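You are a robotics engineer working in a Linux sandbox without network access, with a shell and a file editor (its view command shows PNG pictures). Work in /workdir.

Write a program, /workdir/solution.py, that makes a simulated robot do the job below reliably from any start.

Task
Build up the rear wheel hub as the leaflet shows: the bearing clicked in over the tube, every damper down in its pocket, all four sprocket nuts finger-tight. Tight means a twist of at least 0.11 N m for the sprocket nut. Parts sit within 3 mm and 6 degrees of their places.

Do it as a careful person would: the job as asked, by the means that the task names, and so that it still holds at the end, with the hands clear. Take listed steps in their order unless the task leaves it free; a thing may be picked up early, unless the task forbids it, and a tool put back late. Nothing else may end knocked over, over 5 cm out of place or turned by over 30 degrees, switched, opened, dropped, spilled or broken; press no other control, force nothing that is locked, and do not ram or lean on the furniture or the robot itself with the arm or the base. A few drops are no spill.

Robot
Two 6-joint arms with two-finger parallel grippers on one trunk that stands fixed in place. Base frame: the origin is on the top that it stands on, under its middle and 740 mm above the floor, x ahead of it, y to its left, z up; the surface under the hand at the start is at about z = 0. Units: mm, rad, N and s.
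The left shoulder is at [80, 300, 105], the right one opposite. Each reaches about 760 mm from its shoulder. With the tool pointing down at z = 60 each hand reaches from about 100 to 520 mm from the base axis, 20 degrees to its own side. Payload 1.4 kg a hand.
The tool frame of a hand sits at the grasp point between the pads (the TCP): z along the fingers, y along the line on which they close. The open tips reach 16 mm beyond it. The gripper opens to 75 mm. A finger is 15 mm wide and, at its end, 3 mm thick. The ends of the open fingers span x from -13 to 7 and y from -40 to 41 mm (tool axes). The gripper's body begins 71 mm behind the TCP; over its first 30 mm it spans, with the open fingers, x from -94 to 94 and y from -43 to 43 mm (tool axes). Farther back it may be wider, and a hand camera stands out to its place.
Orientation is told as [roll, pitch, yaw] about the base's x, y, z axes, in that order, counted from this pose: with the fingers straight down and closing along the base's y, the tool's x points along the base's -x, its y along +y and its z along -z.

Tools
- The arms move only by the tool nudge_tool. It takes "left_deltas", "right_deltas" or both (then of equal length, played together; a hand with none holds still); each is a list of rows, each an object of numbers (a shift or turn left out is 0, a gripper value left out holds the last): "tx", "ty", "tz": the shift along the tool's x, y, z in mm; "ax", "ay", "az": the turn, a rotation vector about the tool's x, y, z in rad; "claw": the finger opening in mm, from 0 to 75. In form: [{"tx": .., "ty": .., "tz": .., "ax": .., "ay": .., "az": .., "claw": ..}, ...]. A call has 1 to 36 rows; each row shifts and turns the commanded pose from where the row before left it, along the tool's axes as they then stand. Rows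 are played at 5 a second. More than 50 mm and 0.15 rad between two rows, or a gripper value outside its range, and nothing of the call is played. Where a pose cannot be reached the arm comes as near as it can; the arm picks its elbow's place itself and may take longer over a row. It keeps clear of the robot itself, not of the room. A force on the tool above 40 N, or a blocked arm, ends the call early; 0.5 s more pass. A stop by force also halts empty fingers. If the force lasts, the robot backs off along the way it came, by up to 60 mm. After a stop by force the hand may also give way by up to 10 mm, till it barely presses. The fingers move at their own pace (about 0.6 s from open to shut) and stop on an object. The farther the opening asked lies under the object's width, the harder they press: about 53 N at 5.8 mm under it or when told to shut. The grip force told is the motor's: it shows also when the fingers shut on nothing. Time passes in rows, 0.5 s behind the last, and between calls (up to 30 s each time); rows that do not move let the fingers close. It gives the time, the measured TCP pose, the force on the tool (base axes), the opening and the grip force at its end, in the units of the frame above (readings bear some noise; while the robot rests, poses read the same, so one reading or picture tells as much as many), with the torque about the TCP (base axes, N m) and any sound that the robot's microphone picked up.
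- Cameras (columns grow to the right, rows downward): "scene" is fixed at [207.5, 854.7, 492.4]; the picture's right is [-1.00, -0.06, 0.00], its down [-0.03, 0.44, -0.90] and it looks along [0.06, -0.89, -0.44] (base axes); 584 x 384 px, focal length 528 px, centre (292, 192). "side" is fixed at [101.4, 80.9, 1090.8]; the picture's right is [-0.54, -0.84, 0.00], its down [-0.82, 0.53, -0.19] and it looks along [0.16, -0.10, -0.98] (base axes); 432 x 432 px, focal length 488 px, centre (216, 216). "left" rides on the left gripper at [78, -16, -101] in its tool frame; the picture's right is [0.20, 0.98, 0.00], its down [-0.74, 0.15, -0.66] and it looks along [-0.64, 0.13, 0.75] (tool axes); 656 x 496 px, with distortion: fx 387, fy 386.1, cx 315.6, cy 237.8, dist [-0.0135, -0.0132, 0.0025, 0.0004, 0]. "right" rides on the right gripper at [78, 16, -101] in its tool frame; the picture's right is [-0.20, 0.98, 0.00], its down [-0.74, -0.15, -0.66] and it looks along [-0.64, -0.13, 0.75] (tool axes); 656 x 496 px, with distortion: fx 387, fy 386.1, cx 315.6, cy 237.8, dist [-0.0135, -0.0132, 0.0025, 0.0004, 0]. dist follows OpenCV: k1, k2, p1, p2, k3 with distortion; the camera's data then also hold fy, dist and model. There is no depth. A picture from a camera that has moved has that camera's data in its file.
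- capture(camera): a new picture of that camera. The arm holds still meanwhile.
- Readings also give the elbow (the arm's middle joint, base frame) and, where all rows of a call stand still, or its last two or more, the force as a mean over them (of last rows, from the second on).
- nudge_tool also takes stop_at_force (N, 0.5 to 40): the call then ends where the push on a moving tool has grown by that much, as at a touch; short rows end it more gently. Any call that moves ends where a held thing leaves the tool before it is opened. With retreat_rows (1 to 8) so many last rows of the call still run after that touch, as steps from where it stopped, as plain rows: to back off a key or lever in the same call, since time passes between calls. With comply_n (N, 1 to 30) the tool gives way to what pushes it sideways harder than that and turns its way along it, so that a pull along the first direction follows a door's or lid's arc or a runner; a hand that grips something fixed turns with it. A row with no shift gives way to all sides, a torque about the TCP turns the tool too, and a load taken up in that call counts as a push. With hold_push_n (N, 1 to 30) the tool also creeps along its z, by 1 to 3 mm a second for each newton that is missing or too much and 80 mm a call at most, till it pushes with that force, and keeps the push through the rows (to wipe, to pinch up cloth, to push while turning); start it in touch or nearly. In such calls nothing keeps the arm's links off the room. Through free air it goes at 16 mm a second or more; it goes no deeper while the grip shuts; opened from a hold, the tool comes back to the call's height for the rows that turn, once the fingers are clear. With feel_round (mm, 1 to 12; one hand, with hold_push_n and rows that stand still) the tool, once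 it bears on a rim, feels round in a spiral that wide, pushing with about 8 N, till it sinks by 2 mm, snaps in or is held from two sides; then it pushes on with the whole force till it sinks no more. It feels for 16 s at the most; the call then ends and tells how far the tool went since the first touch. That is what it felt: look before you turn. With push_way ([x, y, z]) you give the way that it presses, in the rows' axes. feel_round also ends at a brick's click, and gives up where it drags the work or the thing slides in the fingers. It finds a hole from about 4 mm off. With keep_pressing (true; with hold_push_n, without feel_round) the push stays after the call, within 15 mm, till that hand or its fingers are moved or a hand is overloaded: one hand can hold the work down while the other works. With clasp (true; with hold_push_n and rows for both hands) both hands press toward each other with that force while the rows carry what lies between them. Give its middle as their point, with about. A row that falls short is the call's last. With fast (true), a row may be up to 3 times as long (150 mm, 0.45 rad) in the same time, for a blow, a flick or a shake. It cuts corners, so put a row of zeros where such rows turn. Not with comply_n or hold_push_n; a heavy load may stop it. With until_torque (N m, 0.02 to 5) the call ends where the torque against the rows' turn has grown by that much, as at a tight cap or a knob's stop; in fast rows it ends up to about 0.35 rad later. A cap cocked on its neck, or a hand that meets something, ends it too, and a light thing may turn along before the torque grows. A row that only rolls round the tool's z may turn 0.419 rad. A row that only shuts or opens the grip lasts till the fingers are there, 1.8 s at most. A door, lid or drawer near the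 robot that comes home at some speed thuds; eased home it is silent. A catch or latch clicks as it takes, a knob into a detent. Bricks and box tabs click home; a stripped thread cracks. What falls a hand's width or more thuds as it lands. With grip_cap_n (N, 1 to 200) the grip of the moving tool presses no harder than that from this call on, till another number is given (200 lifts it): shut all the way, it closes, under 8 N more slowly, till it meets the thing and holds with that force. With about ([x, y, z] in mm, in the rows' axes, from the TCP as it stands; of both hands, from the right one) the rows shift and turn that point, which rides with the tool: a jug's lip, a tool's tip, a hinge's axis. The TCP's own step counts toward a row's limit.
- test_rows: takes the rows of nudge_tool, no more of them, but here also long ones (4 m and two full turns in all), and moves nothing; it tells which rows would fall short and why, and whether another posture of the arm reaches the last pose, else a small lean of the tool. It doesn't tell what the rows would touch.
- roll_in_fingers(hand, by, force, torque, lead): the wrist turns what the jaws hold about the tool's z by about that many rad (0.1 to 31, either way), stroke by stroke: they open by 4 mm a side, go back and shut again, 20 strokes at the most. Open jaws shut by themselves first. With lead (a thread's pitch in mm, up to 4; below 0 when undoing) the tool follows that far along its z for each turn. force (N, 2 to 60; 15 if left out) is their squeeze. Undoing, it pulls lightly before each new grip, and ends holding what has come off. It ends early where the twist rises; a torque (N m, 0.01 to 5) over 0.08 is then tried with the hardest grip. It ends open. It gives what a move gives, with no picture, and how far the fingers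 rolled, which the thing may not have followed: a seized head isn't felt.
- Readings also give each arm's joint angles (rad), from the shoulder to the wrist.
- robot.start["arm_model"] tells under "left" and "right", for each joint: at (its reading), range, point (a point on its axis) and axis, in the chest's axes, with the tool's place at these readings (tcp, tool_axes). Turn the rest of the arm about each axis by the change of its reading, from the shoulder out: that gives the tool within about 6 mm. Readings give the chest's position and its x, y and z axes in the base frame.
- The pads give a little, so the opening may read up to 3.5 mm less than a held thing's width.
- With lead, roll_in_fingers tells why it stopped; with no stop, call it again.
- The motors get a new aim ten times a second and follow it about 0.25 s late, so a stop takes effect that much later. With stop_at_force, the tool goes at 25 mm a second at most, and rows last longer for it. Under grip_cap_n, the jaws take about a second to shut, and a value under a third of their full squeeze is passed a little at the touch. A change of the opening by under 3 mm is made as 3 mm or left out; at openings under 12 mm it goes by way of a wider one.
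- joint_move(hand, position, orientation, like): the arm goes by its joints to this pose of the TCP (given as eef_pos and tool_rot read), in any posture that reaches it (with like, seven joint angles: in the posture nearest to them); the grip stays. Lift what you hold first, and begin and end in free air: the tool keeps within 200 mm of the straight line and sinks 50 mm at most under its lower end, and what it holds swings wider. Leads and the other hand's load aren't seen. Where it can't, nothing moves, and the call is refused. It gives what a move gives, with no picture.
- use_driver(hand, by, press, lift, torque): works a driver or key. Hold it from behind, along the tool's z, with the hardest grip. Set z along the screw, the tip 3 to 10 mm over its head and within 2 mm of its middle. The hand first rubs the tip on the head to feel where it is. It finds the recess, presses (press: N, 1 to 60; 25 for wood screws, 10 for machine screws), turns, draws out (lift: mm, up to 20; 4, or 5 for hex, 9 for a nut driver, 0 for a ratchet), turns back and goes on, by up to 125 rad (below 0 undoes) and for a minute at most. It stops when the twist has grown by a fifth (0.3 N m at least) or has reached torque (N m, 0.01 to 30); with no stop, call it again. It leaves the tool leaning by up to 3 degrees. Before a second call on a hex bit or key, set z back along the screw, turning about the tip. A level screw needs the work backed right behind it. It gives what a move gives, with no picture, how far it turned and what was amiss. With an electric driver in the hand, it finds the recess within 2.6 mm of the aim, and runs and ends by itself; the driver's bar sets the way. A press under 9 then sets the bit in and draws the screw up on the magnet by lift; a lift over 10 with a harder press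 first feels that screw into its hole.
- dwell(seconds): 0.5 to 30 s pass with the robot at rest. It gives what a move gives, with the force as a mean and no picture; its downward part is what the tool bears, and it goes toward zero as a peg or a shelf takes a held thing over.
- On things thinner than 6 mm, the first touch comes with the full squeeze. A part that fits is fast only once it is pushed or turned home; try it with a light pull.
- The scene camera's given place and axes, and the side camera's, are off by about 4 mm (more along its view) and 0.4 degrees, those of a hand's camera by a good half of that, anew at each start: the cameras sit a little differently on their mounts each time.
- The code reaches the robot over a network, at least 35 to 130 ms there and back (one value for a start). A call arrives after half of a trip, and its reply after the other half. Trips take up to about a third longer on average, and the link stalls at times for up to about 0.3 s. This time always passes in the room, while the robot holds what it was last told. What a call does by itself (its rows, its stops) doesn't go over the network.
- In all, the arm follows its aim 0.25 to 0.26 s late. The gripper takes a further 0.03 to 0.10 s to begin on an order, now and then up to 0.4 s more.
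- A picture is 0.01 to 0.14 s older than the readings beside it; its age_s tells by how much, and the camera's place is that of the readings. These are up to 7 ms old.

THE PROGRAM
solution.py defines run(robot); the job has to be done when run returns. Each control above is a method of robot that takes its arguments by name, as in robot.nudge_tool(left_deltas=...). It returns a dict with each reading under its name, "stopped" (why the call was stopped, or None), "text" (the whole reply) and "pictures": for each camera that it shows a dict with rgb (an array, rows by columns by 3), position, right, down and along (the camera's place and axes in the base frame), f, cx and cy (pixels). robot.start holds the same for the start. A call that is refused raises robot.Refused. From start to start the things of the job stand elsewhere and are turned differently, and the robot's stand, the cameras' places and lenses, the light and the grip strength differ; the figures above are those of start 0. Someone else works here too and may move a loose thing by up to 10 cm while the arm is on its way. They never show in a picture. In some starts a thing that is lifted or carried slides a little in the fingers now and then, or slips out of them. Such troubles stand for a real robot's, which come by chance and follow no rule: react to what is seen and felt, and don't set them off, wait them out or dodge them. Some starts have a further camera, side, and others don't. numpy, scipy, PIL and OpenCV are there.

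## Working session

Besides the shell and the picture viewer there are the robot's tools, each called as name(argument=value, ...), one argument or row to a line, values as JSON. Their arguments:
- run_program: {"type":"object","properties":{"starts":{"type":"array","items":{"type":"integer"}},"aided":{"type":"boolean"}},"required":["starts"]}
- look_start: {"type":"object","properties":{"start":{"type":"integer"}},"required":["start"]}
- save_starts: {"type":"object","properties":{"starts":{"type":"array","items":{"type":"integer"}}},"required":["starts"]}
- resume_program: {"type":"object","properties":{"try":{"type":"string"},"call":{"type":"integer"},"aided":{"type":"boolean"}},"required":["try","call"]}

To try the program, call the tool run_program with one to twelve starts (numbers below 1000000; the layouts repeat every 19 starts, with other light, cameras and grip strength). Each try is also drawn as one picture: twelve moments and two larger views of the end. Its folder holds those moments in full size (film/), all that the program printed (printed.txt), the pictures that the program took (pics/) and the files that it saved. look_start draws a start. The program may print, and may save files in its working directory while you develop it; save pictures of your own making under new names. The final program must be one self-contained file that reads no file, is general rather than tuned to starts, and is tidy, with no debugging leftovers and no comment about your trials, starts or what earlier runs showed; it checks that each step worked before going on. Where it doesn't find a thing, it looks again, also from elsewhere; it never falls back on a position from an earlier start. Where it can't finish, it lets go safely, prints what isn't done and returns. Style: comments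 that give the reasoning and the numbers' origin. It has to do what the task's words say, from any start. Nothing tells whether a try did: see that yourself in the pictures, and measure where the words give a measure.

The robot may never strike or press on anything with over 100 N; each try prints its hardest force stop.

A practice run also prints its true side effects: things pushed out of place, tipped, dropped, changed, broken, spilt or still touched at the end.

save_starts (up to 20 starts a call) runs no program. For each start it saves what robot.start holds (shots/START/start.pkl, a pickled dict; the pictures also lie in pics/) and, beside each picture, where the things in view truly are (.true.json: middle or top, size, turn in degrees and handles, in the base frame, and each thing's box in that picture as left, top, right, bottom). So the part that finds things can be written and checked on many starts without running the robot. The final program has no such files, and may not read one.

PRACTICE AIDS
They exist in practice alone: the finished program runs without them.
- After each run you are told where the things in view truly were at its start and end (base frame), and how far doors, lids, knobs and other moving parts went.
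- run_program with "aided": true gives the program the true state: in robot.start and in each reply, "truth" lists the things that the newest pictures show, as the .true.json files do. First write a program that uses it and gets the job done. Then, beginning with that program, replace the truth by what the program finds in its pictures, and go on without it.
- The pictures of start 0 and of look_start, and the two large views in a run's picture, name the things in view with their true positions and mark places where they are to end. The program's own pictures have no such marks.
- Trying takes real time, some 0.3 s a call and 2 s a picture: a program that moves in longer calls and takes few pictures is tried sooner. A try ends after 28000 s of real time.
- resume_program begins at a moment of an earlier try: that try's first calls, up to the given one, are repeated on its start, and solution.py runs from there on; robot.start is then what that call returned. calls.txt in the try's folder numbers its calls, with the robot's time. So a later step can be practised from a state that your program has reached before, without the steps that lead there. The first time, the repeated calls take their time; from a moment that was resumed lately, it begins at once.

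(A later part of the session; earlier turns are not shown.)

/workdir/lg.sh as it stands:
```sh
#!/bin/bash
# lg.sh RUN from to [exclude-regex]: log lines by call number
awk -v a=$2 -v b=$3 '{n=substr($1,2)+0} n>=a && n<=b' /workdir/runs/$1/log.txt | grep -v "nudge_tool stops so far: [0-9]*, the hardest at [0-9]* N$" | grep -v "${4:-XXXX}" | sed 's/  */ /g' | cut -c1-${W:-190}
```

```bash
cd /workdir && W=260 ./lg.sh 042_start204 0 34 "at \[\|test_rows\|base " | cut -c1-900; W=230 ./lg.sh 042_start204 460 640 "at \[\|test_rows\|base \|stroke\|nut depth" | head -90
```

```text
[17 32s] fingers 0.8
[32 62s] fingers 0.8
[32 134s] first sightings [('hub', 'r', 0.87), ('hub', 'r', 0.88), ('sprocket', 'l', 0.92), ('carrier', 'l', 0.8), ('sprocket', 'l', 0.91), ('carrier', 'l', 0.84), ('hub', 'l', 0.88), ('sprocket', 'l', 0.89), ('hub', 'l', 0.86), ('carrier', 'l', 0.89), ('sproc
[32 139s] sightings 27 misfit 1.0 12.1
[32 141s] sightings 28 misfit 1.3 2.4
[32 144s] sightings 28 misfit 1.6 2.7
[32 224s] [('stand', array([ 29., 0., 350.]), 0), ('hub', array([311., 54., 49.]), 0), ('carrier', array([281., 215., 33.]), 0), ('sprocket', array([397., 324., 29.]), 0), ('board', array([346., 53., 6.]), 0), ('mat', array([311., 54., 13.]), 0), ('bars', arra
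 File "solution.py", line 2736, in run
 try: _run(rec)
 ~~~~^^^^^
 File "solution.py", line 2658, in run
 job.build()
 ~~~~~~~~~^^
 File "solution.py", line 2189, in build
 self.go_on()
 ~~~~~~~~~~^^
 File "solution.py", line 2193, in go_on
 self.mount(self.to_do[0])
 ~~~~~~~~~~^^^^^^^^^^^^^^^
 File "solution.py", line 2206, in mount
 self.recover()
 ~~~~~~~~~~~~^^
 File "solution.py", line 2245, in recover
 self.seek([self.lost[-1].kind], self.lost[-1].middle)
 ~~~~~~~~~^^^^^^^^^^^^^^^^^^^^^^^^^^^^^^^^^^^^^^^^^^^^
 File "solution.py", line 2007, in seek
 view = self.look_out(CELLS, need, known).behind(known)
 ~~~~~~~~~~~~~^^^^^^^^^^^^^^^^^^^^
 File "solution.py", line 1979, in look_out
 self.travel(arm, joints, OPEN)
 ~~~~~~~~~~~^^^^^^^^^^^^^^^^^^^
 File "solution.py", line 1919, in travel
 self.park(other)
 ~~~~~~~~~^^^^^^^
 File "solution.py", line 1935, in park
 self.go(arm, own(arm, PARK))
 ~~~~~~~^^^^^^^^^^^^^^^^^^^^^
 File "solution.py", line 1927, in go
 if arm.can_play(path):
 ~~~~~~~~~~~~^^^^^^
 File "solution.py", line 880, in can_play
 ~~~~~~~~~~~~~~~~~~~~^^^^^^^^^^^^^^^^^^^^^^^^^^^^^^^^^
 File "solution.py", line 2678, in call
 if _time.time() - s.t0 > 6000 or s.n > 1400 or s.troubles > 14: raise RuntimeError('watchdog')
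 ^^^^^^^^^^^^^^^^^^^^^^^^^^^^^^
RuntimeError: watchdog

[460 1533s] tighten 0.23 free 0.02 along 1.2 12.2
[462 1542s] tighten 0.27 free 0.02 along 1.32 12.2
[466 1551s] checkpoint left4
[466 1551s] PLAN nut [ 463. -140. 18.] 0 right lean -4 cost 4.24 True [-32. -32. 48.]
[471 1561s] board 0.96 34 [-1.83 0.46 -0. ]
[471 1561s] see nut (70, 0.77, True, array([-0.51, -0.31, -6.67, -0.11, 2.28, 0.33]), 'z', 12.258855964325468)
[471 1561s] TROUBLE the nut isn't where it was
[475 1569s] seek ['nut'] right [ 377. -268. 220.] []
[478 1578s] seek ['nut'] right [ 479. -105. 258.] []
[481 1585s] seek ['nut'] right [ 323. -125. 227.] []
[484 1593s] seek ['nut'] right [ 474. -290. 227.] []
[487 1605s] seek ['nut'] right [482. -17. 257.] []
[490 1611s] seek ['nut'] right [ 373. -139. 245.] []
[493 1617s] seek ['nut'] right [ 330. -220. 230.] []
[496 1625s] seek ['nut'] right [ 415. -240. 228.] []
[501 1640s] seek ['nut'] left [359. 53. 214.] []
[506 1650s] seek ['nut'] right [ 347. -145. 186.] []
[511 1662s] seek ['nut'] left [132. 77. 255.] []
[516 1675s] seek ['nut'] right [ 360. -187. 197.] []
[521 1686s] seek ['nut'] left [304. 430. 226.] []
[526 1701s] seek ['nut'] right [ 377. -175. 234.] []
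[529 1705s] seek ['nut'] right [ 437. -253. 226.] []
[534 1722s] seek ['nut'] left [467. 157. 251.] []
[539 1734s] seek ['nut'] right [442. -99. 219.] []
[542 1745s] seek ['nut'] right [ 473. -197. 247.] [('nut', array([ 317., -313., 19.]), 0)]
[542 1746s] PLAN nut [ 317. -313. 19.] 0 right lean -8 cost 4.94 True [-32. -32. 48.]
[545 1756s] board 0.85 25 [ 0.35 0.14 -0. ]
[545 1756s] see nut (76, 0.8, True, array([-0.35, -0.1 , -0.87, 4.78, -0.01, 0.52]), 'z', 12.623690703715248)
[545 1756s] TROUBLE the nut isn't where it was
[549 1764s] seek ['nut'] right [ 330. -276. 253.] []
[552 1772s] seek ['nut'] right [ 223. -263. 267.] []
[555 1779s] seek ['nut'] right [ 336. -156. 230.] []
[558 1790s] seek ['nut'] right [ 326. -431. 233.] []
[561 1798s] seek ['nut'] right [ 243. -101. 253.] []
[564 1806s] seek ['nut'] right [ 190. -519. 203.] []
[567 1814s] seek ['nut'] right [ 458. -227. 265.] []
[572 1825s] seek ['nut'] left [277. 343. 266.] []
[575 1832s] seek ['nut'] left [292. 271. 218.] []
[580 1842s] seek ['nut'] right [ 285. -313. 231.] []
[585 1853s] seek ['nut'] left [143. 92. 262.] []
[590 1864s] seek ['nut'] right [352. -3. 245.] []
[593 1868s] seek ['nut'] right [ 347. -438. 216.] []
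[596 1875s] seek ['nut'] right [ 148. -196. 246.] []
[601 1886s] seek ['nut'] left [371. 113. 240.] []
[604 1892s] seek ['nut'] left [273. 438. 243.] []
[609 1901s] seek ['nut'] right [ 141. -526. 228.] []
[614 1911s] seek ['nut'] left [508. 383. 256.] []
[617 1917s] seek ['nut'] left [157. 199. 226.] []
[622 1926s] seek ['nut'] right [ 354. -157. 211.] []
[627 1934s] seek ['nut'] left [473. 456. 261.] []
[632 1947s] seek ['nut'] right [ 241. -128. 272.] []
[632 1947s] PLAN nut [473. 109. 19.] 0 left lean -8 cost 5.07 True [-32. -32. 48.]
[634 1953s] > nudge_tool right hand out of reach, approached as far as the arm can: row 23 (row 23: the arm can't take that pose from this posture; short by 8.0 mm and 0.052 rad)
[635 1954s] TROUBLE the right hand can't get there
[636 1957s] PLAN nut [473. 109. 19.] 0 left lean -4 cost 5.21 True [-32. -32. 48.]
```

```bash
cd /workdir && grep -a "^\[3[0-9] .*\[('" runs/042_start204/log.txt | cut -c1-1200;  grep -a "^\[3[0-9] .*\[('" runs/042_start198/log.txt | cut -c1-1200; W=230 ./lg.sh 042_start198 550 640 "at \[\|test_rows\|base " | head -40; cat src/55_parts.py
```

```text
[32 134s] first sightings [('hub', 'r', 0.87), ('hub', 'r', 0.88), ('sprocket', 'l', 0.92), ('carrier', 'l', 0.8), ('sprocket', 'l', 0.91), ('carrier', 'l', 0.84), ('hub', 'l', 0.88), ('sprocket', 'l', 0.89), ('hub', 'l', 0.86), ('carrier', 'l', 0.89), ('sprocket', 'l', 0.89), ('carrier', 'l', 0.89), ('sprocket', 'l', 0.9)]
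[32 224s] [('stand', array([ 29.,   0., 350.]), 0), ('hub', array([311.,  54.,  49.]), 0), ('carrier', array([281., 215.,  33.]), 0), ('sprocket', array([397., 324.,  29.]), 0), ('board', array([346.,  53.,   6.]), 0), ('mat', array([311.,  54.,  13.]), 0), ('bars', array([397., 324.,  18.]), 0), ('surroundings', array([346.,  53., 400.]), 0), ('leaflet', array([610.,  47., 132.]), 0), ('bearing', array([ 190., -165.,   14.]), 24), ('damper', array([ 275., -306.,   23.]), 0), ('damper', array([ 378., -131.,   22.]), 0), ('damper', array([454., -10.,  22.]), 0), ('nut', array([246., -64.,  18.]), 0), ('tube', array([172., -62.,  21.]), 0), ('damper', array([ 434., -284.,   23.]), 0), ('nut', array([ 463., -140.,   18.]), 0)]
[32 138s] first sightings [('carrier', 'r', 0.86), ('sprocket', 'r', 0.95), ('hub', 'r', 0.91), ('carrier', 'r', 0.89), ('hub', 'r', 0.87), ('sprocket', 'l', 0.87), ('carrier', 'l', 0.93), ('sprocket', 'l', 0.91), ('hub', 'l', 0.87), ('hub', 'l', 0.87), ('sprocket', 'l', 0.91), ('sprocket', 'l', 0.91), ('carrier', 'l', 0.83)]
[32 214s] [('stand', array([ 29.,   0., 350.]), 0), ('hub', array([266., -41.,  49.]), 0), ('carrier', array([229., 118.,  33.]), 0), ('sprocket', array([339., 232.,  29.]), 0), ('board', array([301., -40.,   6.]), 0), ('mat', array([266., -41.,  13.]), 0), ('bars', array([339., 232.,  18.]), 0), ('surroundings', array([301., -40., 400.]), 0), ('leaflet', array([573., -36., 132.]), 0), ('bearing', array([ 224., -173.,   18.]), 0), ('damper', array([ 319., -226.,   22.]), 0), ('collar', array([ 147., -331.,   12.]), 0), ('damper', array([430., -87.,  22.]), 0), ('damper', array([ 419., -373.,   25.]), 0), ('tube', array([ 140., -186.,   22.]), 0), ('nut', array([352., 119.,  19.]), 0), ('damper', array([ 240., -416.,   21.]), 19),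 ('nut', array([ 292., -387.,   19.]), 0), ('nut', array([386.,  17.,  18.]), 0), ('nut', array([134., -67.,   7.]), 0)]
[550 2371s] nut depth 12.27 guess 11.2 0.69 0.8 12.0 0.29
[553 2377s] checkpoint left1
[558 2390s] board 0.81 33 [ 3.13 -0.73 0. ]
[558 2390s] see collar (61, 0.71, True, array([-0.04, -0.19, 0. , 0.39, 0.25, 0.07]), 'z', -0.09743907589234935)
[558 2390s] TROUBLE the collar lies awkwardly
[562 2404s] board 0.96 28 [ 1.75 -0.1 0. ]
[562 2404s] see collar (69, 0.73, True, array([ 0.08, 0.47, -0. , -0.53, 0.48, -0.02]), 'z', -0.11585685781694036)
[562 2404s] TROUBLE the collar lies awkwardly
[566 2416s] board 0.98 34 [ 1.61 -1.5 -0. ]
[566 2416s] see collar (86, 0.83, True, array([ 0.24, 0.22, -0. , -0.69, -0.32, -0.45]), 'z', -0.5702454514350026)
[566 2416s] TROUBLE the collar lies awkwardly
[567 2419s] TROUBLE the collar can't be reached
[571 2427s] seek ['collar'] right [ 205. -283. 234.] [('collar', array([ 146., -330., 12.]), 0)]
[571 2428s] TROUBLE the collar can't be reached
[575 2435s] seek ['collar'] right [ 200. -276. 239.] []
[579 2447s] seek ['collar'] right [ 250. -429. 253.] []
[582 2458s] seek ['collar'] right [ 124. -127. 203.] []
[585 2466s] seek ['collar'] right [ 107. -423. 219.] []
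[588 2474s] seek ['collar'] right [ 219. -197. 238.] []
[593 2481s] seek ['collar'] left [ 107. -126. 272.] []
[596 2486s] seek ['collar'] left [258. 288. 250.] []
[601 2497s] seek ['collar'] right [ 174. -332. 209.] []
[606 2503s] seek ['collar'] left [393. 270. 231.] []
[611 2510s] seek ['collar'] right [ 322. -363. 225.] []
[616 2517s] seek ['collar'] left [270. 190. 233.] []
[619 2522s] seek ['collar'] left [397. -49. 246.] []
[624 2530s] seek ['collar'] right [ 202. -281. 241.] [('collar', array([ 145., -330., 12.]), 0)]
[624 2531s] TROUBLE the collar can't be reached
[628 2537s] seek ['collar'] right [ 240. -262. 256.] []
[631 2542s] seek ['collar'] right [ 160. -219. 228.] []
[634 2548s] seek ['collar'] right [ 163. -403. 239.] []
[637 2555s] seek ['collar'] right [ 196. -168. 269.] []
[640 2560s] seek ['collar'] right [ 261. -312. 246.] []
# ---------------------------------------------------------------- finding the small parts

# How each kind can rest on a flat top: (turn from upright, yaws that look different in degrees).
ALL_ROUND, HALF_ROUND = range(0, 360, 15), range(0, 180, 15)
ON_SIDE, ON_HEAD = turn(Y, 90 * DEG), turn(X, np.pi)
NUT_ON_SIDE = turn(Y, 100 * DEG)  # on its flange and its upper edge, rolled any way
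RESTS = {
    TUBE: [(np.eye(4), [0]), (ON_SIDE, HALF_ROUND)],
    COLLAR: [(np.eye(4), [0]), (ON_SIDE, HALF_ROUND)],
    BEARING: [(np.eye(4), [0]), (ON_SIDE, HALF_ROUND)],
    NUT: [(np.eye(4), [0, 15, 30, 45]), (ON_HEAD, [0, 30])]
    + [(NUT_ON_SIDE @ turn(Z, roll * DEG), ALL_ROUND) for roll in (0, 20, 40)],
    DAMPER: [(np.eye(4), ALL_ROUND), (ON_HEAD, ALL_ROUND), (ON_SIDE, ALL_ROUND), (inverse(ON_SIDE), ALL_ROUND)],
}
FARTHEST = 555.0  # a hand that points down reaches 520 mm; beyond lie the leaflet's drawings and chipped paint
LEAST_EDGE = {TUBE: 10, COLLAR: 12, BEARING: 20, NUT: 5, DAMPER: 18}  # mm; about a third of what a clear view gives


def set_on(kind, attitude, x, y, level):
    """The pose of a thing turned so, with its middle over (x, y) and its lowest point on the level."""
    middle = apply(attitude, kind.middle)
    return shift(x - middle[0], y - middle[1], level - apply(attitude, kind.points)[:, 2].min()) @ attitude


def over_board(board, point):
    """How far the point lies inside the board's nearest edge, and the way out over that edge."""
    local = apply(inverse(board.pose), point)[:2]
    axis = np.argmin(BOARD_HALF - np.abs(local))
    return (BOARD_HALF - np.abs(local))[axis], board.pose[:3, axis] * np.sign(local[axis])


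def on_levels(kind, pose, view, board):
    """Where on its line of sight a thing that lies flat can rest: on the board, or on the table beside it."""
    ray, lowest = apply(pose, kind.middle) - place(view.pose), apply(pose, kind.points)[:, 2].min()
    above, beside = (shift(*ray * (level - lowest) / ray[2]) @ pose for level in (BOARD_TOP, 0.0))
    # Where the board's edge runs is known to 3 mm, and the guess may be turned a little.
    borne, clear = beyond_board(board, apply(above, kind.middle)) < 3, beyond_board(board, apply(beside, kind.points)).min() > -6
    return [there for there, can in ((above, borne), (beside, clear)) if can]


def guesses_at(kind, view, pixel, board, rare):
    """The poses that a thing may have whose middle shows at this pixel: (pose, whether it rests flat)."""
    inside, outward = over_board(board, view.on_level(pixel, 15)[0])
    rests = RESTS[kind][:1] if kind in (BEARING, DAMPER) and not rare else RESTS[kind]
    guesses = [(turn(Z, yaw * DEG) @ rest, BOARD_TOP * (inside > 0), True) for rest, yaws in rests for yaw in yaws]
    if kind in (BEARING, DAMPER) and -32 < inside < 6:
        leans = [turn(np.cross(Z, outward), lean * DEG) for lean in (18, 34, 50)]
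        guesses += [(lean @ turn(Z, yaw * DEG), 0.0, False) for lean in leans for yaw in RESTS[kind][0][1]]
    for attitude, level, flat in guesses:
        height = apply(set_on(kind, attitude, 0, 0, level), kind.middle)[2]
        yield set_on(kind, attitude, *view.on_level(pixel, height)[0, :2], level), flat


def evidence(shape, pose, view):
    """How much edge a pose explains: pixels of it that show, less pixels that are missing. Also the mean contrast."""
    edges = carried(pose, view.edges_of(shape, pose))
    edges = edges[~view.on_seams(edges)]
    if len(edges) < 8:
        return 0.0, 0.0
    pixels, normals, polar = view.trace(edges)
    slope = view.contrast(pixels[:, None] + normals[:, None] * np.array([-2.0, 0.0, 2.0])[:, None], normals, polar)
    # A soft slope, as of a shadow or a stain, is no edge.
    sharp = np.maximum(slope[:, 1] - 0.8 * np.minimum(slope[:, 0], slope[:, 2]), 0)
    shown = sharp / (sharp + 1.2 * view.faint)
    apart = np.linalg.norm(pixels[:, None] - pixels, axis=2)
    lengths = 8 / np.maximum(1 - apart / 8, 0).sum(1)
    score = float(lengths @ (shown - edges[:, 9]))
    return score, score / lengths.sum() + PLAIN


def tones_of(kind, pose, view):
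    """The colours on a thing, and those around it."""
    eye = apply(inverse(pose), place(view.pose))
    across = unit(np.cross(kind.middle - eye, [0.3, 0.2, 1]))
    steps = np.linspace(-1, 1, 15) * (kind.radius + 9)
    grid = kind.middle + steps[:, None, None] * across + steps[:, None] * unit(np.cross(across, kind.middle - eye))
    grid = grid.reshape(-1, 3)
    colours = view.sample(view.tone, view.pixels(apply(pose, grid))[None])[0]
    shown = view.shows(apply(pose, grid))
    on, near = (covers(kind.bulk, eye, grid, grown, True) for grown in (-1.0, 4.0))
    return colours[on & shown], colours[~near & shown]


def looks_like(kind, pose, view):
    on, around = tones_of(kind, pose, view)
    if len(on) < 4 or len(around) < 10:
        return False
    brightness = on.mean(1) / np.percentile(around.mean(1), 60)
    orange = (on[:, 0] > 1.2 * on[:, 1]) & (on[:, 1] > 1.15 * on[:, 2])
    if kind.shape.dark:
        return np.percentile(brightness, 75) < 0.92 and orange.mean() < 0.05
    return orange.mean() > 0.08 if kind is BEARING else orange.mean() < 0.05 and np.percentile(brightness, 90) > 0.7


def likeliest(shape, guesses, view, spread, expected=None):
    """The fit that explains the most edge, of those that start from these poses. It also gets that score and contrast."""
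    fits = [Fit(shape, guess, [view], spread, (4, 3, 2, 2), prior) for guess, prior in zip(guesses, expected or guesses)]
    for fit in fits:
        fit.score, fit.contrast = evidence(shape, fit.pose, view)
    return max(fits, key=lambda fit: fit.score)


def propped(kind, pose, board):
    """A part that leans has its foot on the table and its underside on the board's edge, which is known to 1.5 mm.

    Returns the function that tells a pose's misfits in that, or None if the part is nowhere near such a pose.
    """
    rim = apply(board.pose, BOARD_RIM[:, :3])
    rim = rim[np.argsort(np.linalg.norm(rim - apply(pose, kind.middle), axis=1))[:60]]

    def misfits(pose):
        local = apply(inverse(pose), rim)
        return np.array([apply(pose, kind.points)[:, 2].min() / 0.7, min(solid.distance(local).min() for solid in kind.bulk) / 1.5])

    return misfits if np.abs(misfits(pose)).max() < 25 else None


class Sighting(Thing):
    """A guess, fitted to some views and weighed. The first view is the one in which it was spotted."""

    def __init__(self, kind, pose, flat, views, board):
        spread, ties = ([0.01, 0.01, 0.2, 10, 10, 0.7], None) if flat else ([0.2, 0.2, 0.2, 10, 10, 8], propped(kind, pose, board))
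        roll = np.r_[0.3 * (kind is NUT) * pose[:3, 2], 0, 0, 0]
        spread = np.diag(np.square(spread)) + np.outer(roll, roll)
        super().__init__(kind, Fit(kind.shape, pose, views, spread, (4, 3, 2, 2), ties=ties).pose, flat)
        self.witnesses = len(views)
        # The calibration leaves the views up to a millimetre at odds.
        poses = [Fit(kind.shape, self.pose, [view], [0.005] * 3 + [0.5] * 3, (2,)).pose if views[1:] else self.pose for view in views]
        scores, contrasts = zip(*(evidence(kind.shape, pose, view) for pose, view in zip(poses, views)))
        self.score, self.contrast = np.mean(scores), np.mean([contrast for contrast in contrasts if contrast] or [0])
        # The score counts pixels; as millimetres of edge it can be held against the part's size.
        scale = np.mean([view.scale(self.middle) for view in views])
        self.sure = self.contrast > 0.55 and self.score > LEAST_EDGE[kind] * scale and looks_like(kind, self.pose, views[0])


def clear_views(views, point, radius):
    """The views that show all around a point, the nearest and steepest first."""
    ring = np.vstack([point + ring_points(radius, 0, 8), point])
    clear = [view for view in views if view.shows(ring).all()]
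    return sorted(clear, key=lambda view: np.linalg.norm(place(view.pose) - point) ** 2 / (view.pose[2, 3] - point[2]))


def polished(guesses, views, board):
    """The best sighting from these and from small turns of them, which get a fit out of a false hold; or None."""
    sightings = []
    for part in guesses:
        kind, coarse, outward = part.kind, [view.coarse(part) for view in views], over_board(board, part.middle)[1]
        yaws = [yaw * Z for yaw in (-8, 8) if kind is DAMPER or abs(part.pose[2, 2]) < 0.5]
        rolls = [roll * part.pose[:3, 2] for roll in (-20, 20) if kind is NUT]
        leans = [lean * np.cross(Z, outward) for lean in (-16, -8, 8, 16) if not part.flat]
        for turning in [0 * Z] + yaws + rolls + leans:
            pose = about(part.middle, turn(turning * DEG)) @ part.pose
            pose = slid(kind.shape, pose, coarse[0], max(5, round(5 * coarse[0].scale(part.middle))))[1]
            for there in on_levels(kind, pose, views[0], board) if part.flat else [pose]:
                sightings.append(Sighting(kind, Sighting(kind, there, part.flat, coarse, board).pose, part.flat, views, board))
    return max(sightings, key=lambda one: one.score, default=None)


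def sightings_at(view, point, kinds, board, rare):
    """The likeliest few of all that may lie near the line of sight to a point."""
    sightings = []
    for kind in kinds:
        coarse = view.coarse(Thing(kind, shift(*point - kind.middle)))
        reach = {DAMPER: 22, TUBE: 18, BEARING: 12}.get(kind, 8) * coarse.scale(point)
        slides = []
        for pose, flat in guesses_at(kind, coarse, coarse.pixels(point), board, rare):
            pose = slid(kind.shape, pose, coarse, reach, max(1.5, reach / 12))[1]
            for there in on_levels(kind, pose, coarse, board) if flat else [pose]:
                there = slid(kind.shape, there, coarse, 2, 1)[1]
                slides.append((evidence(kind.shape, there, coarse)[0], there, flat))
        slides.sort(key=lambda slide: -slide[0])
        sightings += [Sighting(kind, pose, flat, [coarse], board) for _, pose, flat in slides[:6]]
    return sorted((one for one in sightings if looks_like(one.kind, one.pose, view)), key=lambda one: -one.score)[:5]


def overlap(thing, other):
    points = [np.vstack([apply(one.pose, one.kind.points), one.middle]) for one in (thing, other)]
    return any(solid.distance(apply(inverse(one.pose), inner)).min() < -2.0
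               for one, inner in zip((other, thing), points) for solid in one.kind.bulk)


def part_at(view, point, kinds, board, others, known, rare):
    """The likeliest part near the line of sight to a point, or None. Other views have their say where they show the place."""

    def guesses_in(view, point):
        return [one for one in sightings_at(view, point, kinds, board, rare)
                if not any(overlap(one, thing) for thing in known if thing.kind not in (BOARD, MAT))]

    guesses = guesses_in(view, point)
    if not guesses or guesses[0].contrast < 0.45:
        return None
    views = [view] + clear_views([other for other in others if other is not view], guesses[0].middle, 14)[:2]
    sightings = [Sighting(one.kind, one.pose, one.flat, views, board) for one in guesses]
    for again in views[:0:-1]:
        best = max(sightings, key=lambda one: one.score)
        if not 0.45 < best.contrast < 0.7:
            break
        sightings += [Sighting(one.kind, one.pose, one.flat, views, board) for one in guesses_in(again, best.middle)]
    best = max(sightings, key=lambda one: one.score)
    if 0.48 < best.contrast < 0.7:
        best = max(best, polished([best], views, board) or best, key=lambda one: one.score)
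    note("   at", point, len(views), len(sightings), best.kind.name, int(tilt_of(best.pose) / DEG), best.middle.round(), int(best.score), round(best.contrast, 2), best.sure)
    return best if best.sure else None


def odd_spots(view, board, mat):
    """Where the picture stands out from the board, the mat or the table: (how much, point, how much darker)."""
    colours, shown = from_above(view, BOARD_TOP)
    points, logs = map_points(BOARD_TOP), np.log(np.maximum(colours, 0.1))
    parts = np.stack([logs.mean(2), 3 * (logs[..., 0] - logs[..., 1]), 3 * (logs[..., 1] - logs[..., 2])], -1).astype(np.float32)
    off_board = beyond_board(board, points)
    off_mat = np.abs(apply(inverse(mat.pose), points)[..., :2]).max(-1) - MAT_HALF
    odd = np.zeros_like(parts)
    for ground in ((off_board < -1.5) & (off_mat > 3), off_mat < -3, (off_board > 1.5) & (off_board < 170)):
        weight = ground & shown
        if weight.sum() > 200:
            usual = np.median(parts[weight], axis=0)
            plain = (weight & (np.linalg.norm(parts - usual, axis=2) < 0.3)).astype(np.float32)[..., None]
            smooth = cv2.blur(parts * plain, (31, 31)) + 0.02 * usual
            odd[weight] = (parts - smooth / (cv2.blur(plain, (31, 31))[..., None] + 0.02))[weight]
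    size = cv2.GaussianBlur(np.linalg.norm(odd, axis=2), (0, 0), 2.0)
    darkness = cv2.GaussianBlur(-odd[..., 0], (0, 0), 2.0)
    # No part fills two fifths of a square of 100 mm; cloth and the table's edge do.
    crowded = cv2.blur((size > 0.2).astype(np.float32), (51, 51)) > 0.4 * cv2.blur(shown.astype(np.float32), (51, 51))
    return [(size[cell], points[cell], darkness[cell]) for cell in map(tuple, peaks_of(size, 9, 0.2)) if not crowded[cell]]


def find_parts(fresh, views, board, mat, known, missing, rare=False):
    """Tries the odd spots of the fresh views, the plainest first, until a part for each of the missing kinds is found.

    A faint sighting may be a shadow or a corner of something else, so it counts only after all the clear ones.
    """
    missing, found, faint, spots, tried = list(missing), [], [], [], []

    def accept(part):
        if part.kind in missing and not any(overlap(part, other) for other in found):
            found.append(part)
            missing.remove(part.kind)

    for view in fresh:
        for size, point, darkness in odd_spots(view.behind(known), board, mat):
            if point[0] > FARTHEST:
                continue
            room = view.shows(point + ring_points(28, 0, 8)).mean()
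            spots.append((min(size, 0.6) * room ** 2 / np.linalg.norm(place(view.pose) - point), view, point, darkness))
    for _, view, point, darkness in sorted(spots, key=lambda spot: -spot[0]):
        kinds = [kind for kind in RESTS if kind in missing and (darkness > 0.2 or not kind.shape.dark)]
        if not kinds or sum(np.linalg.norm(point - other) < 18 for other in tried) > 1:
            continue
        foot = view.on_level(view.pixels(point), BOARD_TOP if beyond_board(board, point) < 0 else 4.0)
        if view.behind(known + found + [part for part in faint if part.witnesses > 2]).shows(foot, 3.0)[0]:
            tried.append(point)
            part = part_at(view, point, kinds, board, [other.behind(known + found) for other in views], known + found, rare)
            if part and part.contrast > 0.66 and part.score * part.witnesses > 36:
                accept(part)
            elif part:
                faint.append(part)
    for part in sorted(faint, key=lambda part: -(part.contrast - 0.5) * np.sqrt(part.witnesses * part.score)):
        accept(part)
    return found


# ---------------------------------------------------------------- parts that have dropped on a big thing

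DECKS = {HUB: 62.0, CARRIER: 28.0, SPROCKET: 6.0, WHEEL: 28.0}  # about how high on each a dropped part comes to rest


def attitudes_of(kind):
    """How a part may rest on a big thing: (turn from upright, whether it is aslant)."""
    rests = RESTS.get(kind, [(np.eye(4), np.arange(0, 90, 9))])
    slants = {NUT: [], COLLAR: [], TUBE: [], BEARING: [20, 40], DAMPER: [18]}.get(kind, [7, 14, 22])
    yield from ((turn(Z, yaw * DEG) @ rest, False) for rest, yaws in rests for yaw in yaws)
    for slant in slants:
        for axis in ring_points(1, 0, min(slant // 2 + 3, 6 if kind in RESTS else 12)):
            yield from ((turn(axis, slant * DEG) @ turn(Z, yaw * DEG), True) for yaw in rests[0][1])


def fallen_on(view, kind, stand, known):
    """A part that has dropped on the stand, or None. The ground is too busy there for odd spots, so all places are tried."""
    steps, half = np.arange(-60, 61, 30 if kind.radius < 25 else 40), view.coarse(Thing(kind, stand.pose))
    coarse, eye, poses = half.coarse(Thing(kind, stand.pose)), place(view.pose), []
    twins = np.reshape([thing.middle - eye for thing in known if thing.kind is kind], (-1, 3))
    for x, y, z in apply(stand.pose, [[x, y, DECKS[stand.kind]] for x in steps for y in steps if np.hypot(x, y) < 75]):
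        slides = []
        for attitude, aslant in attitudes_of(kind):
            pose = set_on(kind, attitude, x, y, z)
            # Aslant, its low side hangs over an edge.
            pose = shift(z=aslant * (z + 0.3 * kind.height - apply(pose, kind.middle)[2])) @ pose
            merit, pose = slid(kind.shape, pose, coarse, 0.6 * (steps[1] - steps[0]) * coarse.scale(place(pose)))
            if (np.linalg.norm(np.cross(twins, unit(apply(pose, kind.middle) - eye)), axis=1) > 12).all():
                slides.append(((merit - 0.25) * len(coarse.edges_of(kind.shape, pose)), pose))
        poses += [pose for _, pose in sorted(slides, key=lambda slide: -slide[0])[:4]]
    for rough in (coarse, half):
        poses = [Fit(kind.shape, pose, [rough], [0.1, 0.1, 0.2, 10, 10, 6], (4, 3, 2, 2)).pose for pose in poses]
    best = likeliest(kind.shape, poses, view, [0.1, 0.1, 0.2, 10, 10, 3])
    part = Thing(kind, best.pose, False)
    note("   fallen", kind.name, part.middle.round(), int(tilt_of(best.pose) / DEG), round(best.score / view.scale(part.middle)), round(best.contrast, 2), round(best.share, 2))
    note("view", view, part)
    # False fits among teeth, holes and ribs reach 0.6 in both measures; true ones 0.8.
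    sure = best.contrast > 0.67 and best.share > 0.62 and best.score > LEAST_EDGE.get(kind, 50) * view.scale(part.middle)
    return part if sure else None
```

```bash
cd /workdir && cat cr.py; cat ds.py; ls runs/042_start204 | head -30; sed -n 1,201p src/30_things.py
```

```text
# cr.py RUN half call...: crops around the fingertips (raw | overlay picture of the run)
from ds import *
import sys
quiet(); r=Run(sys.argv[1]); half=float(sys.argv[2]); ims=[]
for n in map(int,sys.argv[3:]):
    v=r.view(n).behind([]); p=apply(v.tool,[0,0,14.]); f=f'/workdir/runs/{r.name}/o{n:04d}.jpg'
    if os.path.exists(f):
        o=cv2.imread(f)[::-1,::-1]; px=(v.pixels(p)+.5)*2-.5; size=340; sc=size/(2*half*v.scale(p))/2
        im=cv2.warpAffine(np.ascontiguousarray(o),np.array([[sc,0,size/2-sc*px[0]],[0,sc,size/2-sc*px[1]]]),(size,size),flags=cv2.INTER_CUBIC)[::-1,::-1]
        im=np.ascontiguousarray((255*(im/255)**.75).astype(np.uint8)); cv2.putText(im,str(n),(2,14),0,.5,(0,255,255),1,cv2.LINE_AA); ims.append(im)
    else: ims.append(crop(v,[],p,half,340,str(n)))
sheet(ims,4)
# dev: perception data set from recorded runs
from lib import *
import lib, re, os
from tr import truth as layout_truth
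RUNS=['007_start%d'%s for s in (23,24,25,26,27,29,31,34,35,37)]+['035_start%d'%s for s in (38,41,47,49)]+['036_start%d'%s for s in (42,44,48,56,57)]
KN={k.name:k for k in RESTS}
class Run:
    def __init__(s,name):
        s.name=name; s.start=int(name.split('start')[1]); s.R=R=Replay(name); s.arms={k:Arm(R,k) for k in ('left','right')}
        f=f'/workdir/runs/{name}/cal2.pkl'
        if not os.path.exists(f):
            if name.startswith('007'):
                arms,views,L,T,W=calibrated(s.start); lf=find_leaflet(views,L[BOARD]); L[LEAFLET]=lf; arms={a.name:a for a in arms}
            else:
                job=ck(name+'/survey'); arms={a.name:a for a in job.arms}; L={t.kind:t for t in job.room.things}
            pickle.dump(({k:(a.errors,a.fingers) for k,a in arms.items()},{k.name:L[k].pose for k in (BOARD,HUB,CARRIER,SPROCKET,LEAFLET) if L.get(k)}),open(f,'wb'))
        A,P=pickle.load(open(f,'rb'))
        for k,a in s.arms.items(): a.errors,a.fingers=A[k]
        s.L={k:Thing(k,P[k.name]) for k in (BOARD,HUB,CARRIER,SPROCKET,LEAFLET) if k.name in P}
        s.board=s.L[BOARD]; tr=layout_truth(s.start%19); b=[t for t in tr if 'board' in t['name']][0]['centre']; W=s.board.pose@shift(-b[0],-b[1],0)
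        s.T=[(KN[NAMES[t['name']]],apply(W,t['centre']),t['tilt']) for t in tr if NAMES.get(t['name']) in KN]
        s.room=room=Room(); room.furnish(s.L)
        s.caps=[n for n,c in enumerate(R.calls) if c[0]=='capture']
        lg=f'/workdir/runs/{name}/log.txt'; s.log=open(lg).read().split('\n') if os.path.exists(lg) else []
    def view(s,n):
        name,kw,r=s.R.calls[n]; a=s.arms[kw['camera']]; p=r['pictures'][a.name]
        a.opening=next((c[2][a.name+'_gripper_width'] for c in s.R.calls[n::-1] if isinstance(c[2],dict) and a.name+'_gripper_width' in c[2]))
        a.joints=backward(a.side,camera_pose(p)@inverse(a.mount)); v=HandView(a,p); v.n=n; return v
    def survey(s): return [s.view(n) for n in s.caps[:14]]
    def lines(s,pat): return [(int(l[1:].split()[0]),l) for l in s.log if re.search(pat,l)]
    def nearest(s,p,kind=None):
        return min((t for t in s.T if kind is None or t[0] is kind),key=lambda t:np.linalg.norm(t[1]-p))
def crop(v,things,point,half=40,size=240,label='',gm=0.75):
    px=v.pixels(np.array(point,float)); sc=size/(2*half*v.focal[0]/np.linalg.norm(place(v.pose)-point))
    M=np.array([[sc,0,size/2-sc*px[0]],[0,sc,size/2-sc*px[1]]]); im=cv2.warpAffine((255*(v.rgb[:,:,::-1]/255)**gm).astype(np.uint8),M,(size,size),flags=cv2.INTER_CUBIC)
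    for t in things:
        E=carried(t.pose,v.edges_of(t.kind.shape,t.pose))
        for u in (v.pixels(E[:,:3])@M[:,:2].T+M[:,2]) if len(E) else []: cv2.circle(im,(int(u[0]*16),int(u[1]*16)),10,(0,0,255),-1,cv2.LINE_AA,4)
    im=np.ascontiguousarray(im[::-1,::-1])
    for i,l in enumerate(label.split('\n')): cv2.putText(im,l,(2,11+12*i),0,.38,(0,255,255),1,cv2.LINE_AA)
    return im
def sheet(ims,cols=6,out='/workdir/v/a.png'):
    ims=list(ims); ims+=[ims[0]*0]*(-len(ims)%cols); cv2.imwrite(out,np.vstack([np.hstack(ims[i:i+cols]) for i in range(0,len(ims),cols)]))
def quiet(): lib.note=lambda *a: None
calls.pkl
calls.txt
film
film.png
left10.ck
left11.ck
left12.ck
left3.ck
left4.ck
left5.ck
left6.ck
left7.ck
left8.ck
left9.ck
log.txt
o0035.jpg
o0040.jpg
o0045.jpg
o0050.jpg
o0055.jpg
o0060.jpg
o0065.jpg
o0068.jpg
o0073.jpg
o0078.jpg
o0083.jpg
o0086.jpg
o0091.jpg
o0094.jpg
o0099.jpg
# ---------------------------------------------------------------- the hand's form
# In the tool frame, measured in pictures of the fingers. Each finger is a fin: its front edge (on the
# camera's side) is straight, its back slants away toward -x.

TIP = 16.0
OPEN = 75.0
FINGER_FRONT = 7.0
FINGER_Z = np.array([16.0, 11.0, 0.0, -15.0, -30.0, -45.0, -55.0, -62.0])
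FINGER_BACK = np.array([-6.0, -9.8, -18.8, -29.3, -40.2, -62.0, -88.0, -94.0])
FINGER_THICK = np.array([2.7, 3.2, 5.1, 8.8, 15.0, 21.4, 26.0, 28.0])


def finger_slice(z, spacing=1e3):
    """Points on the inner and outer face of the +y finger, shut."""
    back, thick = (np.interp(-z, -FINGER_Z, values) for values in (FINGER_BACK, FINGER_THICK))
    xs = np.linspace(back, FINGER_FRONT, int((FINGER_FRONT - back) / spacing) + 2)
    return [[x, y, z] for x in xs for y in (0, thick)]


def both_fingers(points, opening):
    points = np.add(points, [0, opening / 2, 0])
    return [points, points * [1, -1, 1]]


def finger_solids(opening):
    pieces = [sum((finger_slice(z) for z in levels), []) for levels in (FINGER_Z[:3], FINGER_Z[2:5], FINGER_Z[4:])]
    return [Solid(points) for piece in pieces for points in both_fingers(piece, opening)]


FINGER_POINTS = sum((finger_slice(z, 5 + (TIP - z) / 5) for z in (16, 12, 7, 1, -6, -15, -25, -36, -47, -60)), [])


def hand_points(side, opening):
    """Points on the fingers, the gripper's body and the camera, for telling how near they come to things."""
    # They lie so close that the standing tube can't pass between them.
    grid = [[x, y, z] for x in np.linspace(-94, 5, 7) for y in np.linspace(-43, 43, 7) for z in (-66, -83, -101)]
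    body = [[x, y, z] for x, y, z in grid if x == -94 or abs(y) == 43 or z == -66 and x < -40]
    camera = [[x, y - 16 * side, z] for x, z in ((62, -108), (86, -86), (106, -110), (84, -132)) for y in (-19, 19)]
    return np.vstack(both_fingers(FINGER_POINTS, opening) + [body, camera, [[40, 0, -112]]])


def finger_shape():
    """The outline of the open fingers as their own camera sees it."""
    edges = []
    for way in (-1, 1):
        back = [[x, way * OPEN / 2, z] for x, z in ((-10.7, 9.8), (-19.75, -1.2), (-30.1, -16.2), (-41.05, -31.2))]
        front = [[6.55, way * (OPEN / 2 + y), z]
                 for y, z in ((2.96, 10.8), (4.76, 0.8), (6.84, -11.2), (13.81, -28.2), (21.41, -46.2))]
        edges += [line(a, b, 8, (-1, 0, 1)) for a, b in zip(back, back[1:])]
        edges += [line(a, b, 8, (0, way, 0)) for a, b in zip(front, front[1:])]
        edges.append(line([5.5, way * (OPEN / 2 + 0.6), TIP], [5.5, way * (OPEN / 2 + 1.4), TIP], 4, Z))
    return Shape(edges)


# ---------------------------------------------------------------- the things
# Sizes in mm, measured in hand camera pictures. Each origin lies in the middle of the underside, but a
# damper's lies on the hub's axis, with its pocket along x.

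BOARD_TOP, MAT_TOP = 12.0, 14.0
BOARD_HALF = np.array([135.0, 370.0])
HUB_HEIGHT, BOSS_TOP, SEAT_FLOOR, POCKET_FLOOR = 70.0, 66.0, 56.3, 48.0
CARRIER_DISC, CARRIER_BOSS, STUD_TOP, STUD_CIRCLE = 23.15, 35.0, 41.35, 45.0
SPROCKET_TOP = CARRIER_DISC + 6.0
LEAFLET_HALF, MAT_HALF = 210.0, 85.0
STUDS = ring_points(STUD_CIRCLE, 0, 4, 45 * DEG)


class Kind:
    """A kind of thing.

    bulk:  the room that it takes.
    folds: how often it looks the same in a full turn about its z (0: it is round).
    screen: what of it hides other things, if not all its bulk.
    seams: the ends of its long straight edges, which a part's outline could be mistaken for.
    """

    def __init__(self, name, shape, bulk, folds=0, screen=None, seams=()):
        self.name, self.shape, self.bulk, self.folds, self.screen = name, shape, bulk, folds, screen or bulk
        self.seams = np.reshape(seams, (-1, 2, 3))
        self.points = np.vstack([solid.corners for solid in bulk])
        self.middle = (self.points.min(0) + self.points.max(0)) / 2
        self.height, self.radius = self.points[:, 2].max(), np.linalg.norm(self.points - self.middle, axis=1).max()


def slab_kind(name, half, bottom, top):
    lower, upper = ([[x * half[0], y * half[1], z] for x, y in ((1, 1), (-1, 1), (-1, -1), (1, -1))] for z in (bottom, top))
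    seams = [[corners[k - 1], corners[k]] for corners in (lower, upper) for k in range(4)]
    return Kind(name, Shape([outline(upper, 12)]), [Slab(lower + upper)], 2, seams=seams)


def hub_kind():
    rib = np.vstack([line([26, y, 68.7], [55, y, 68.7], 7) for y in (-1.6, 1.6)])
    edges = [circle(62.0, HUB_HEIGHT, 64), circle(57.1, HUB_HEIGHT, 64), circle(22.74, BOSS_TOP, 32),
             circle(18.87, BOSS_TOP, 28), circle(9.9, SEAT_FLOOR, 14), circle(72.3, 47.2, 40), fourfold(rib, 45 * DEG)]
    walls = [Ring(57.1, 62, 0, HUB_HEIGHT), Ring(18.87, 22.74, 0, BOSS_TOP)]
    floors = [Ring(9.9, 19, 0, SEAT_FLOOR), Ring(19, 72.3, 0, POCKET_FLOOR)]
    ribs = [Solid(apply(turn(Z, (45 + 90 * k) * DEG), block([22, -1.6, POCKET_FLOOR], [58, 1.6, 68.7]).corners)) for k in range(4)]
    return Kind("hub", Shape(edges, walls), walls + floors + ribs, 4)


def carrier_kind():
    studs = [drum(4, CARRIER_DISC, STUD_TOP, 8, at) for at in STUDS]
    boss = Ring(11.4, 24.5, CARRIER_DISC, CARRIER_BOSS)
    edges = [circle(59.3, CARRIER_DISC, 64), circle(23.46, CARRIER_BOSS, 32), circle(17.74, CARRIER_BOSS + 0.2, 32, 1),
             circle(11.4, CARRIER_BOSS + 0.2, 12)] + [circle(2.95, STUD_TOP, 8, centre=at) for at in STUDS]
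    bulk = [Ring(0, 60, 0, CARRIER_DISC), boss] + studs
    return Kind("carrier", Shape(edges, bulk[1:]), bulk, 4, [Ring(0, 60, 17, CARRIER_DISC)] + bulk[1:])


def sprocket_kind():
    holes = [(0, 0, 25.25)] + [(x, y, 11.7) for x, y, _ in ring_points(48.1, 0, 4)] + [(x, y, 4.25) for x, y, _ in STUDS]
    edges = [circle(radius, 6, int(4 + 1.44 * radius), centre=(x, y)) for x, y, radius in holes]
    return Kind("sprocket", Shape(edges), [Ring(25.25, 74.5, 0, 6)], 4, [Plate(74.5, 6, holes)])


def wheel_kind(carrier, sprocket):
    """The carrier with the sprocket on it, which hides its rim."""
    raised = shift(z=CARRIER_DISC)
    holes = carried(raised, sprocket.shape.edges)
    holes = holes[np.abs(np.linalg.norm(holes[:, :2], axis=1) - STUD_CIRCLE) + np.abs(np.abs(holes[:, 0]) - np.abs(holes[:, 1])) > 12]
    edges = [holes, carrier.shape.edges[carrier.shape.edges[:, 2] > CARRIER_DISC]]
    return Kind("wheel", Shape(edges, carrier.shape.solids), carrier.bulk + [Ring(25.25, 74.5, CARRIER_DISC, SPROCKET_TOP)], 4)


def sleeve_solid(radius, chamfer, height):
    levels = ((radius - 0.6 * chamfer, 0), (radius, chamfer), (radius, height - chamfer), (radius - 0.6 * chamfer, height))
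    return Solid(np.vstack([ring_points(r, z, 32) for r, z in levels]))


def tube_kind():
    edges = [circle(r, z, count, brighter) for z in (0, 44) for r, count, brighter in ((9.05, 28, 0), (6.05, 22, 1))]
    return Kind("tube", Shape(edges, [sleeve_solid(9.3, 0.5, 44)], flank=(9.35, 1, 43)), [drum(9.5, 0, 44, 12)])


def collar_kind():
    edges = [circle(r, z, 32) for r, z in ((10.36, 0), (10.85, 0.85), (10.85, 23.15), (10.36, 24))]
    bores = [circle(6.15, z, 20, 1) for z in (0, 24)]
    shape = Shape(edges, [sleeve_solid(10.85, 0.85, 24)], flank=(10.85, 1, 23), dark=True, inner=bores)
    return Kind("collar", shape, [drum(11, 0, 24, 12)])


def bearing_kind():
    rings = ((18.4, 40, 0), (15.52, 36, 0), (9.17, 24, 0), (6.12, 20, 1))
    edges = [circle(r, z, count, brighter) for z in (0, 12) for r, count, brighter in rings]
    return Kind("bearing", Shape(edges, [drum(18.4, 0, 12, 32)]), [drum(18.5, 0, 12, 16)])


def nut_kind():
    top, foot = ring_points(7.37, 12.8, 6), ring_points(7.37, 1.2, 6)
    edges = [outline(list(top), 1.9), circle(4.15, 12.8, 20, 1), circle(4.15, 0, 20, 1), circle(8.5, 1.2, 24), circle(8.5, 0, 24)]
    solids = [Solid(np.vstack([top, foot])), drum(8.5, 0, 1.2, 16)]
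    return Kind("nut", Shape(edges + [line(a, b, 4) for a, b in zip(top, foot)], solids), solids, 6)


def damper_kind():
    """Two rubber blocks, chamfered above and below, and a thin web between their undersides."""

    def level(corners, radius, z):
        inner, end, outer, slot = corners
        arc = np.linspace(np.arctan2(outer[1], outer[0]), np.arctan2(slot[1], slot[0]), 5)
        return np.array([[*inner, z], [*end, z]] + [[radius * np.cos(a), radius * np.sin(a), z] for a in arc])

    wide = ((23.1, 6.0), (20.76, 16.2), (41.5, 37.0), (55.3, 6.0))
    narrow = ((25.0, 7.6), (23.1, 16.6), (41.4, 35.0), (53.6, 7.6))
    levels = np.array([level(narrow, 54.2, 0), level(wide, 55.6, 3.8), level(wide, 55.6, 16.85), level(narrow, 54.2, 20)])
    edges, inner, solids = [], [], []
    for corners in (levels, levels * [1, -1, 1]):
        rims = [[line(a, b, n) for a, b, n in zip(ring, np.roll(ring, -1, 0), (4, 10, 3, 3, 3, 3, 10))] for ring in corners]
        edges += sum(rims, []) + [line(corners[k, i], corners[k + 1, i], n) for i in (0, 1, 2, 6) for k, n in enumerate((2, 5, 2))]
        inner += rims[3] + [dim(edge) for edge in rims[2] + [line(corners[1, i], corners[2, i], 5) for i in (0, 1, 2, 6)]]
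        solids.append(Solid(corners.reshape(-1, 3)))
    edges += [line([x, -5, z], [x, 5, z], 5) for x in (27.45, 49.4) for z in (0, 2.45)]
    solids.append(block([27.45, -8, 0], [49.4, 8, 2.45]))
    return Kind("damper", Shape(edges, solids, dark=True, inner=inner), solids, 1)


BOARD, MAT = slab_kind("board", BOARD_HALF, 0, BOARD_TOP), slab_kind("mat", (MAT_HALF, MAT_HALF), BOARD_TOP, MAT_TOP)
BOARD_RIM = outline(BOARD.seams[4:, 0], 1.5)
HUB, CARRIER, SPROCKET = hub_kind(), carrier_kind(), sprocket_kind()
WHEEL = wheel_kind(CARRIER, SPROCKET)
TUBE, COLLAR, BEARING, NUT, DAMPER = tube_kind(), collar_kind(), bearing_kind(), nut_kind(), damper_kind()
LEAFLET = Kind("leaflet", None, [Solid([[x, y, z] for x, z in ((0, 0), (193, 265), (193, 0)) for y in (-LEAFLET_HALF, LEAFLET_HALF)])],
               seams=[[[0.73 * z, y, z] for y in (-LEAFLET_HALF, LEAFLET_HALF)] for z in (-2, 3, 8)])
BARS = Kind("bars", None, [block([-67, y - 7, 0], [67, y + 7, 12]) for y in (-35, 35)])  # that the sprocket waits on
# In the board's frame: the wall on the right and a rag on the left, each with 15 mm to spare.
SURROUNDINGS = Kind("surroundings", None, [block([-400, -800, 0], [400, -705, 800]), block([-130, 450, 0], [220, 800, 90])])
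# The robot's post and the feet of its arms, with 10 mm to spare: the calibration may shift the frame by that much.
# A foot's plate is thin, but the robot counts the room over it as its body, up to the first joint.
STAND = Kind("stand", None, [drum(60, 0, 75), drum(40, 0, 700, 12)] + [drum(58, 0, 150, 12, (60, y)) for y in (-300, 300)]
             + [block([10, y - 112, 0], [110, y + 112, 76]) for y in (-300, 300)])


class Thing:
    """flat: whether it rests on a level, and doesn't lean. level: the height of its origin when it was last set down."""

    def __init__(self, kind, pose, flat=True):
        self.kind, self.pose, self.flat, self.level = kind, pose, flat, pose[2, 3]

    @property
    def middle(self):
        return apply(self.pose, self.kind.middle)
```

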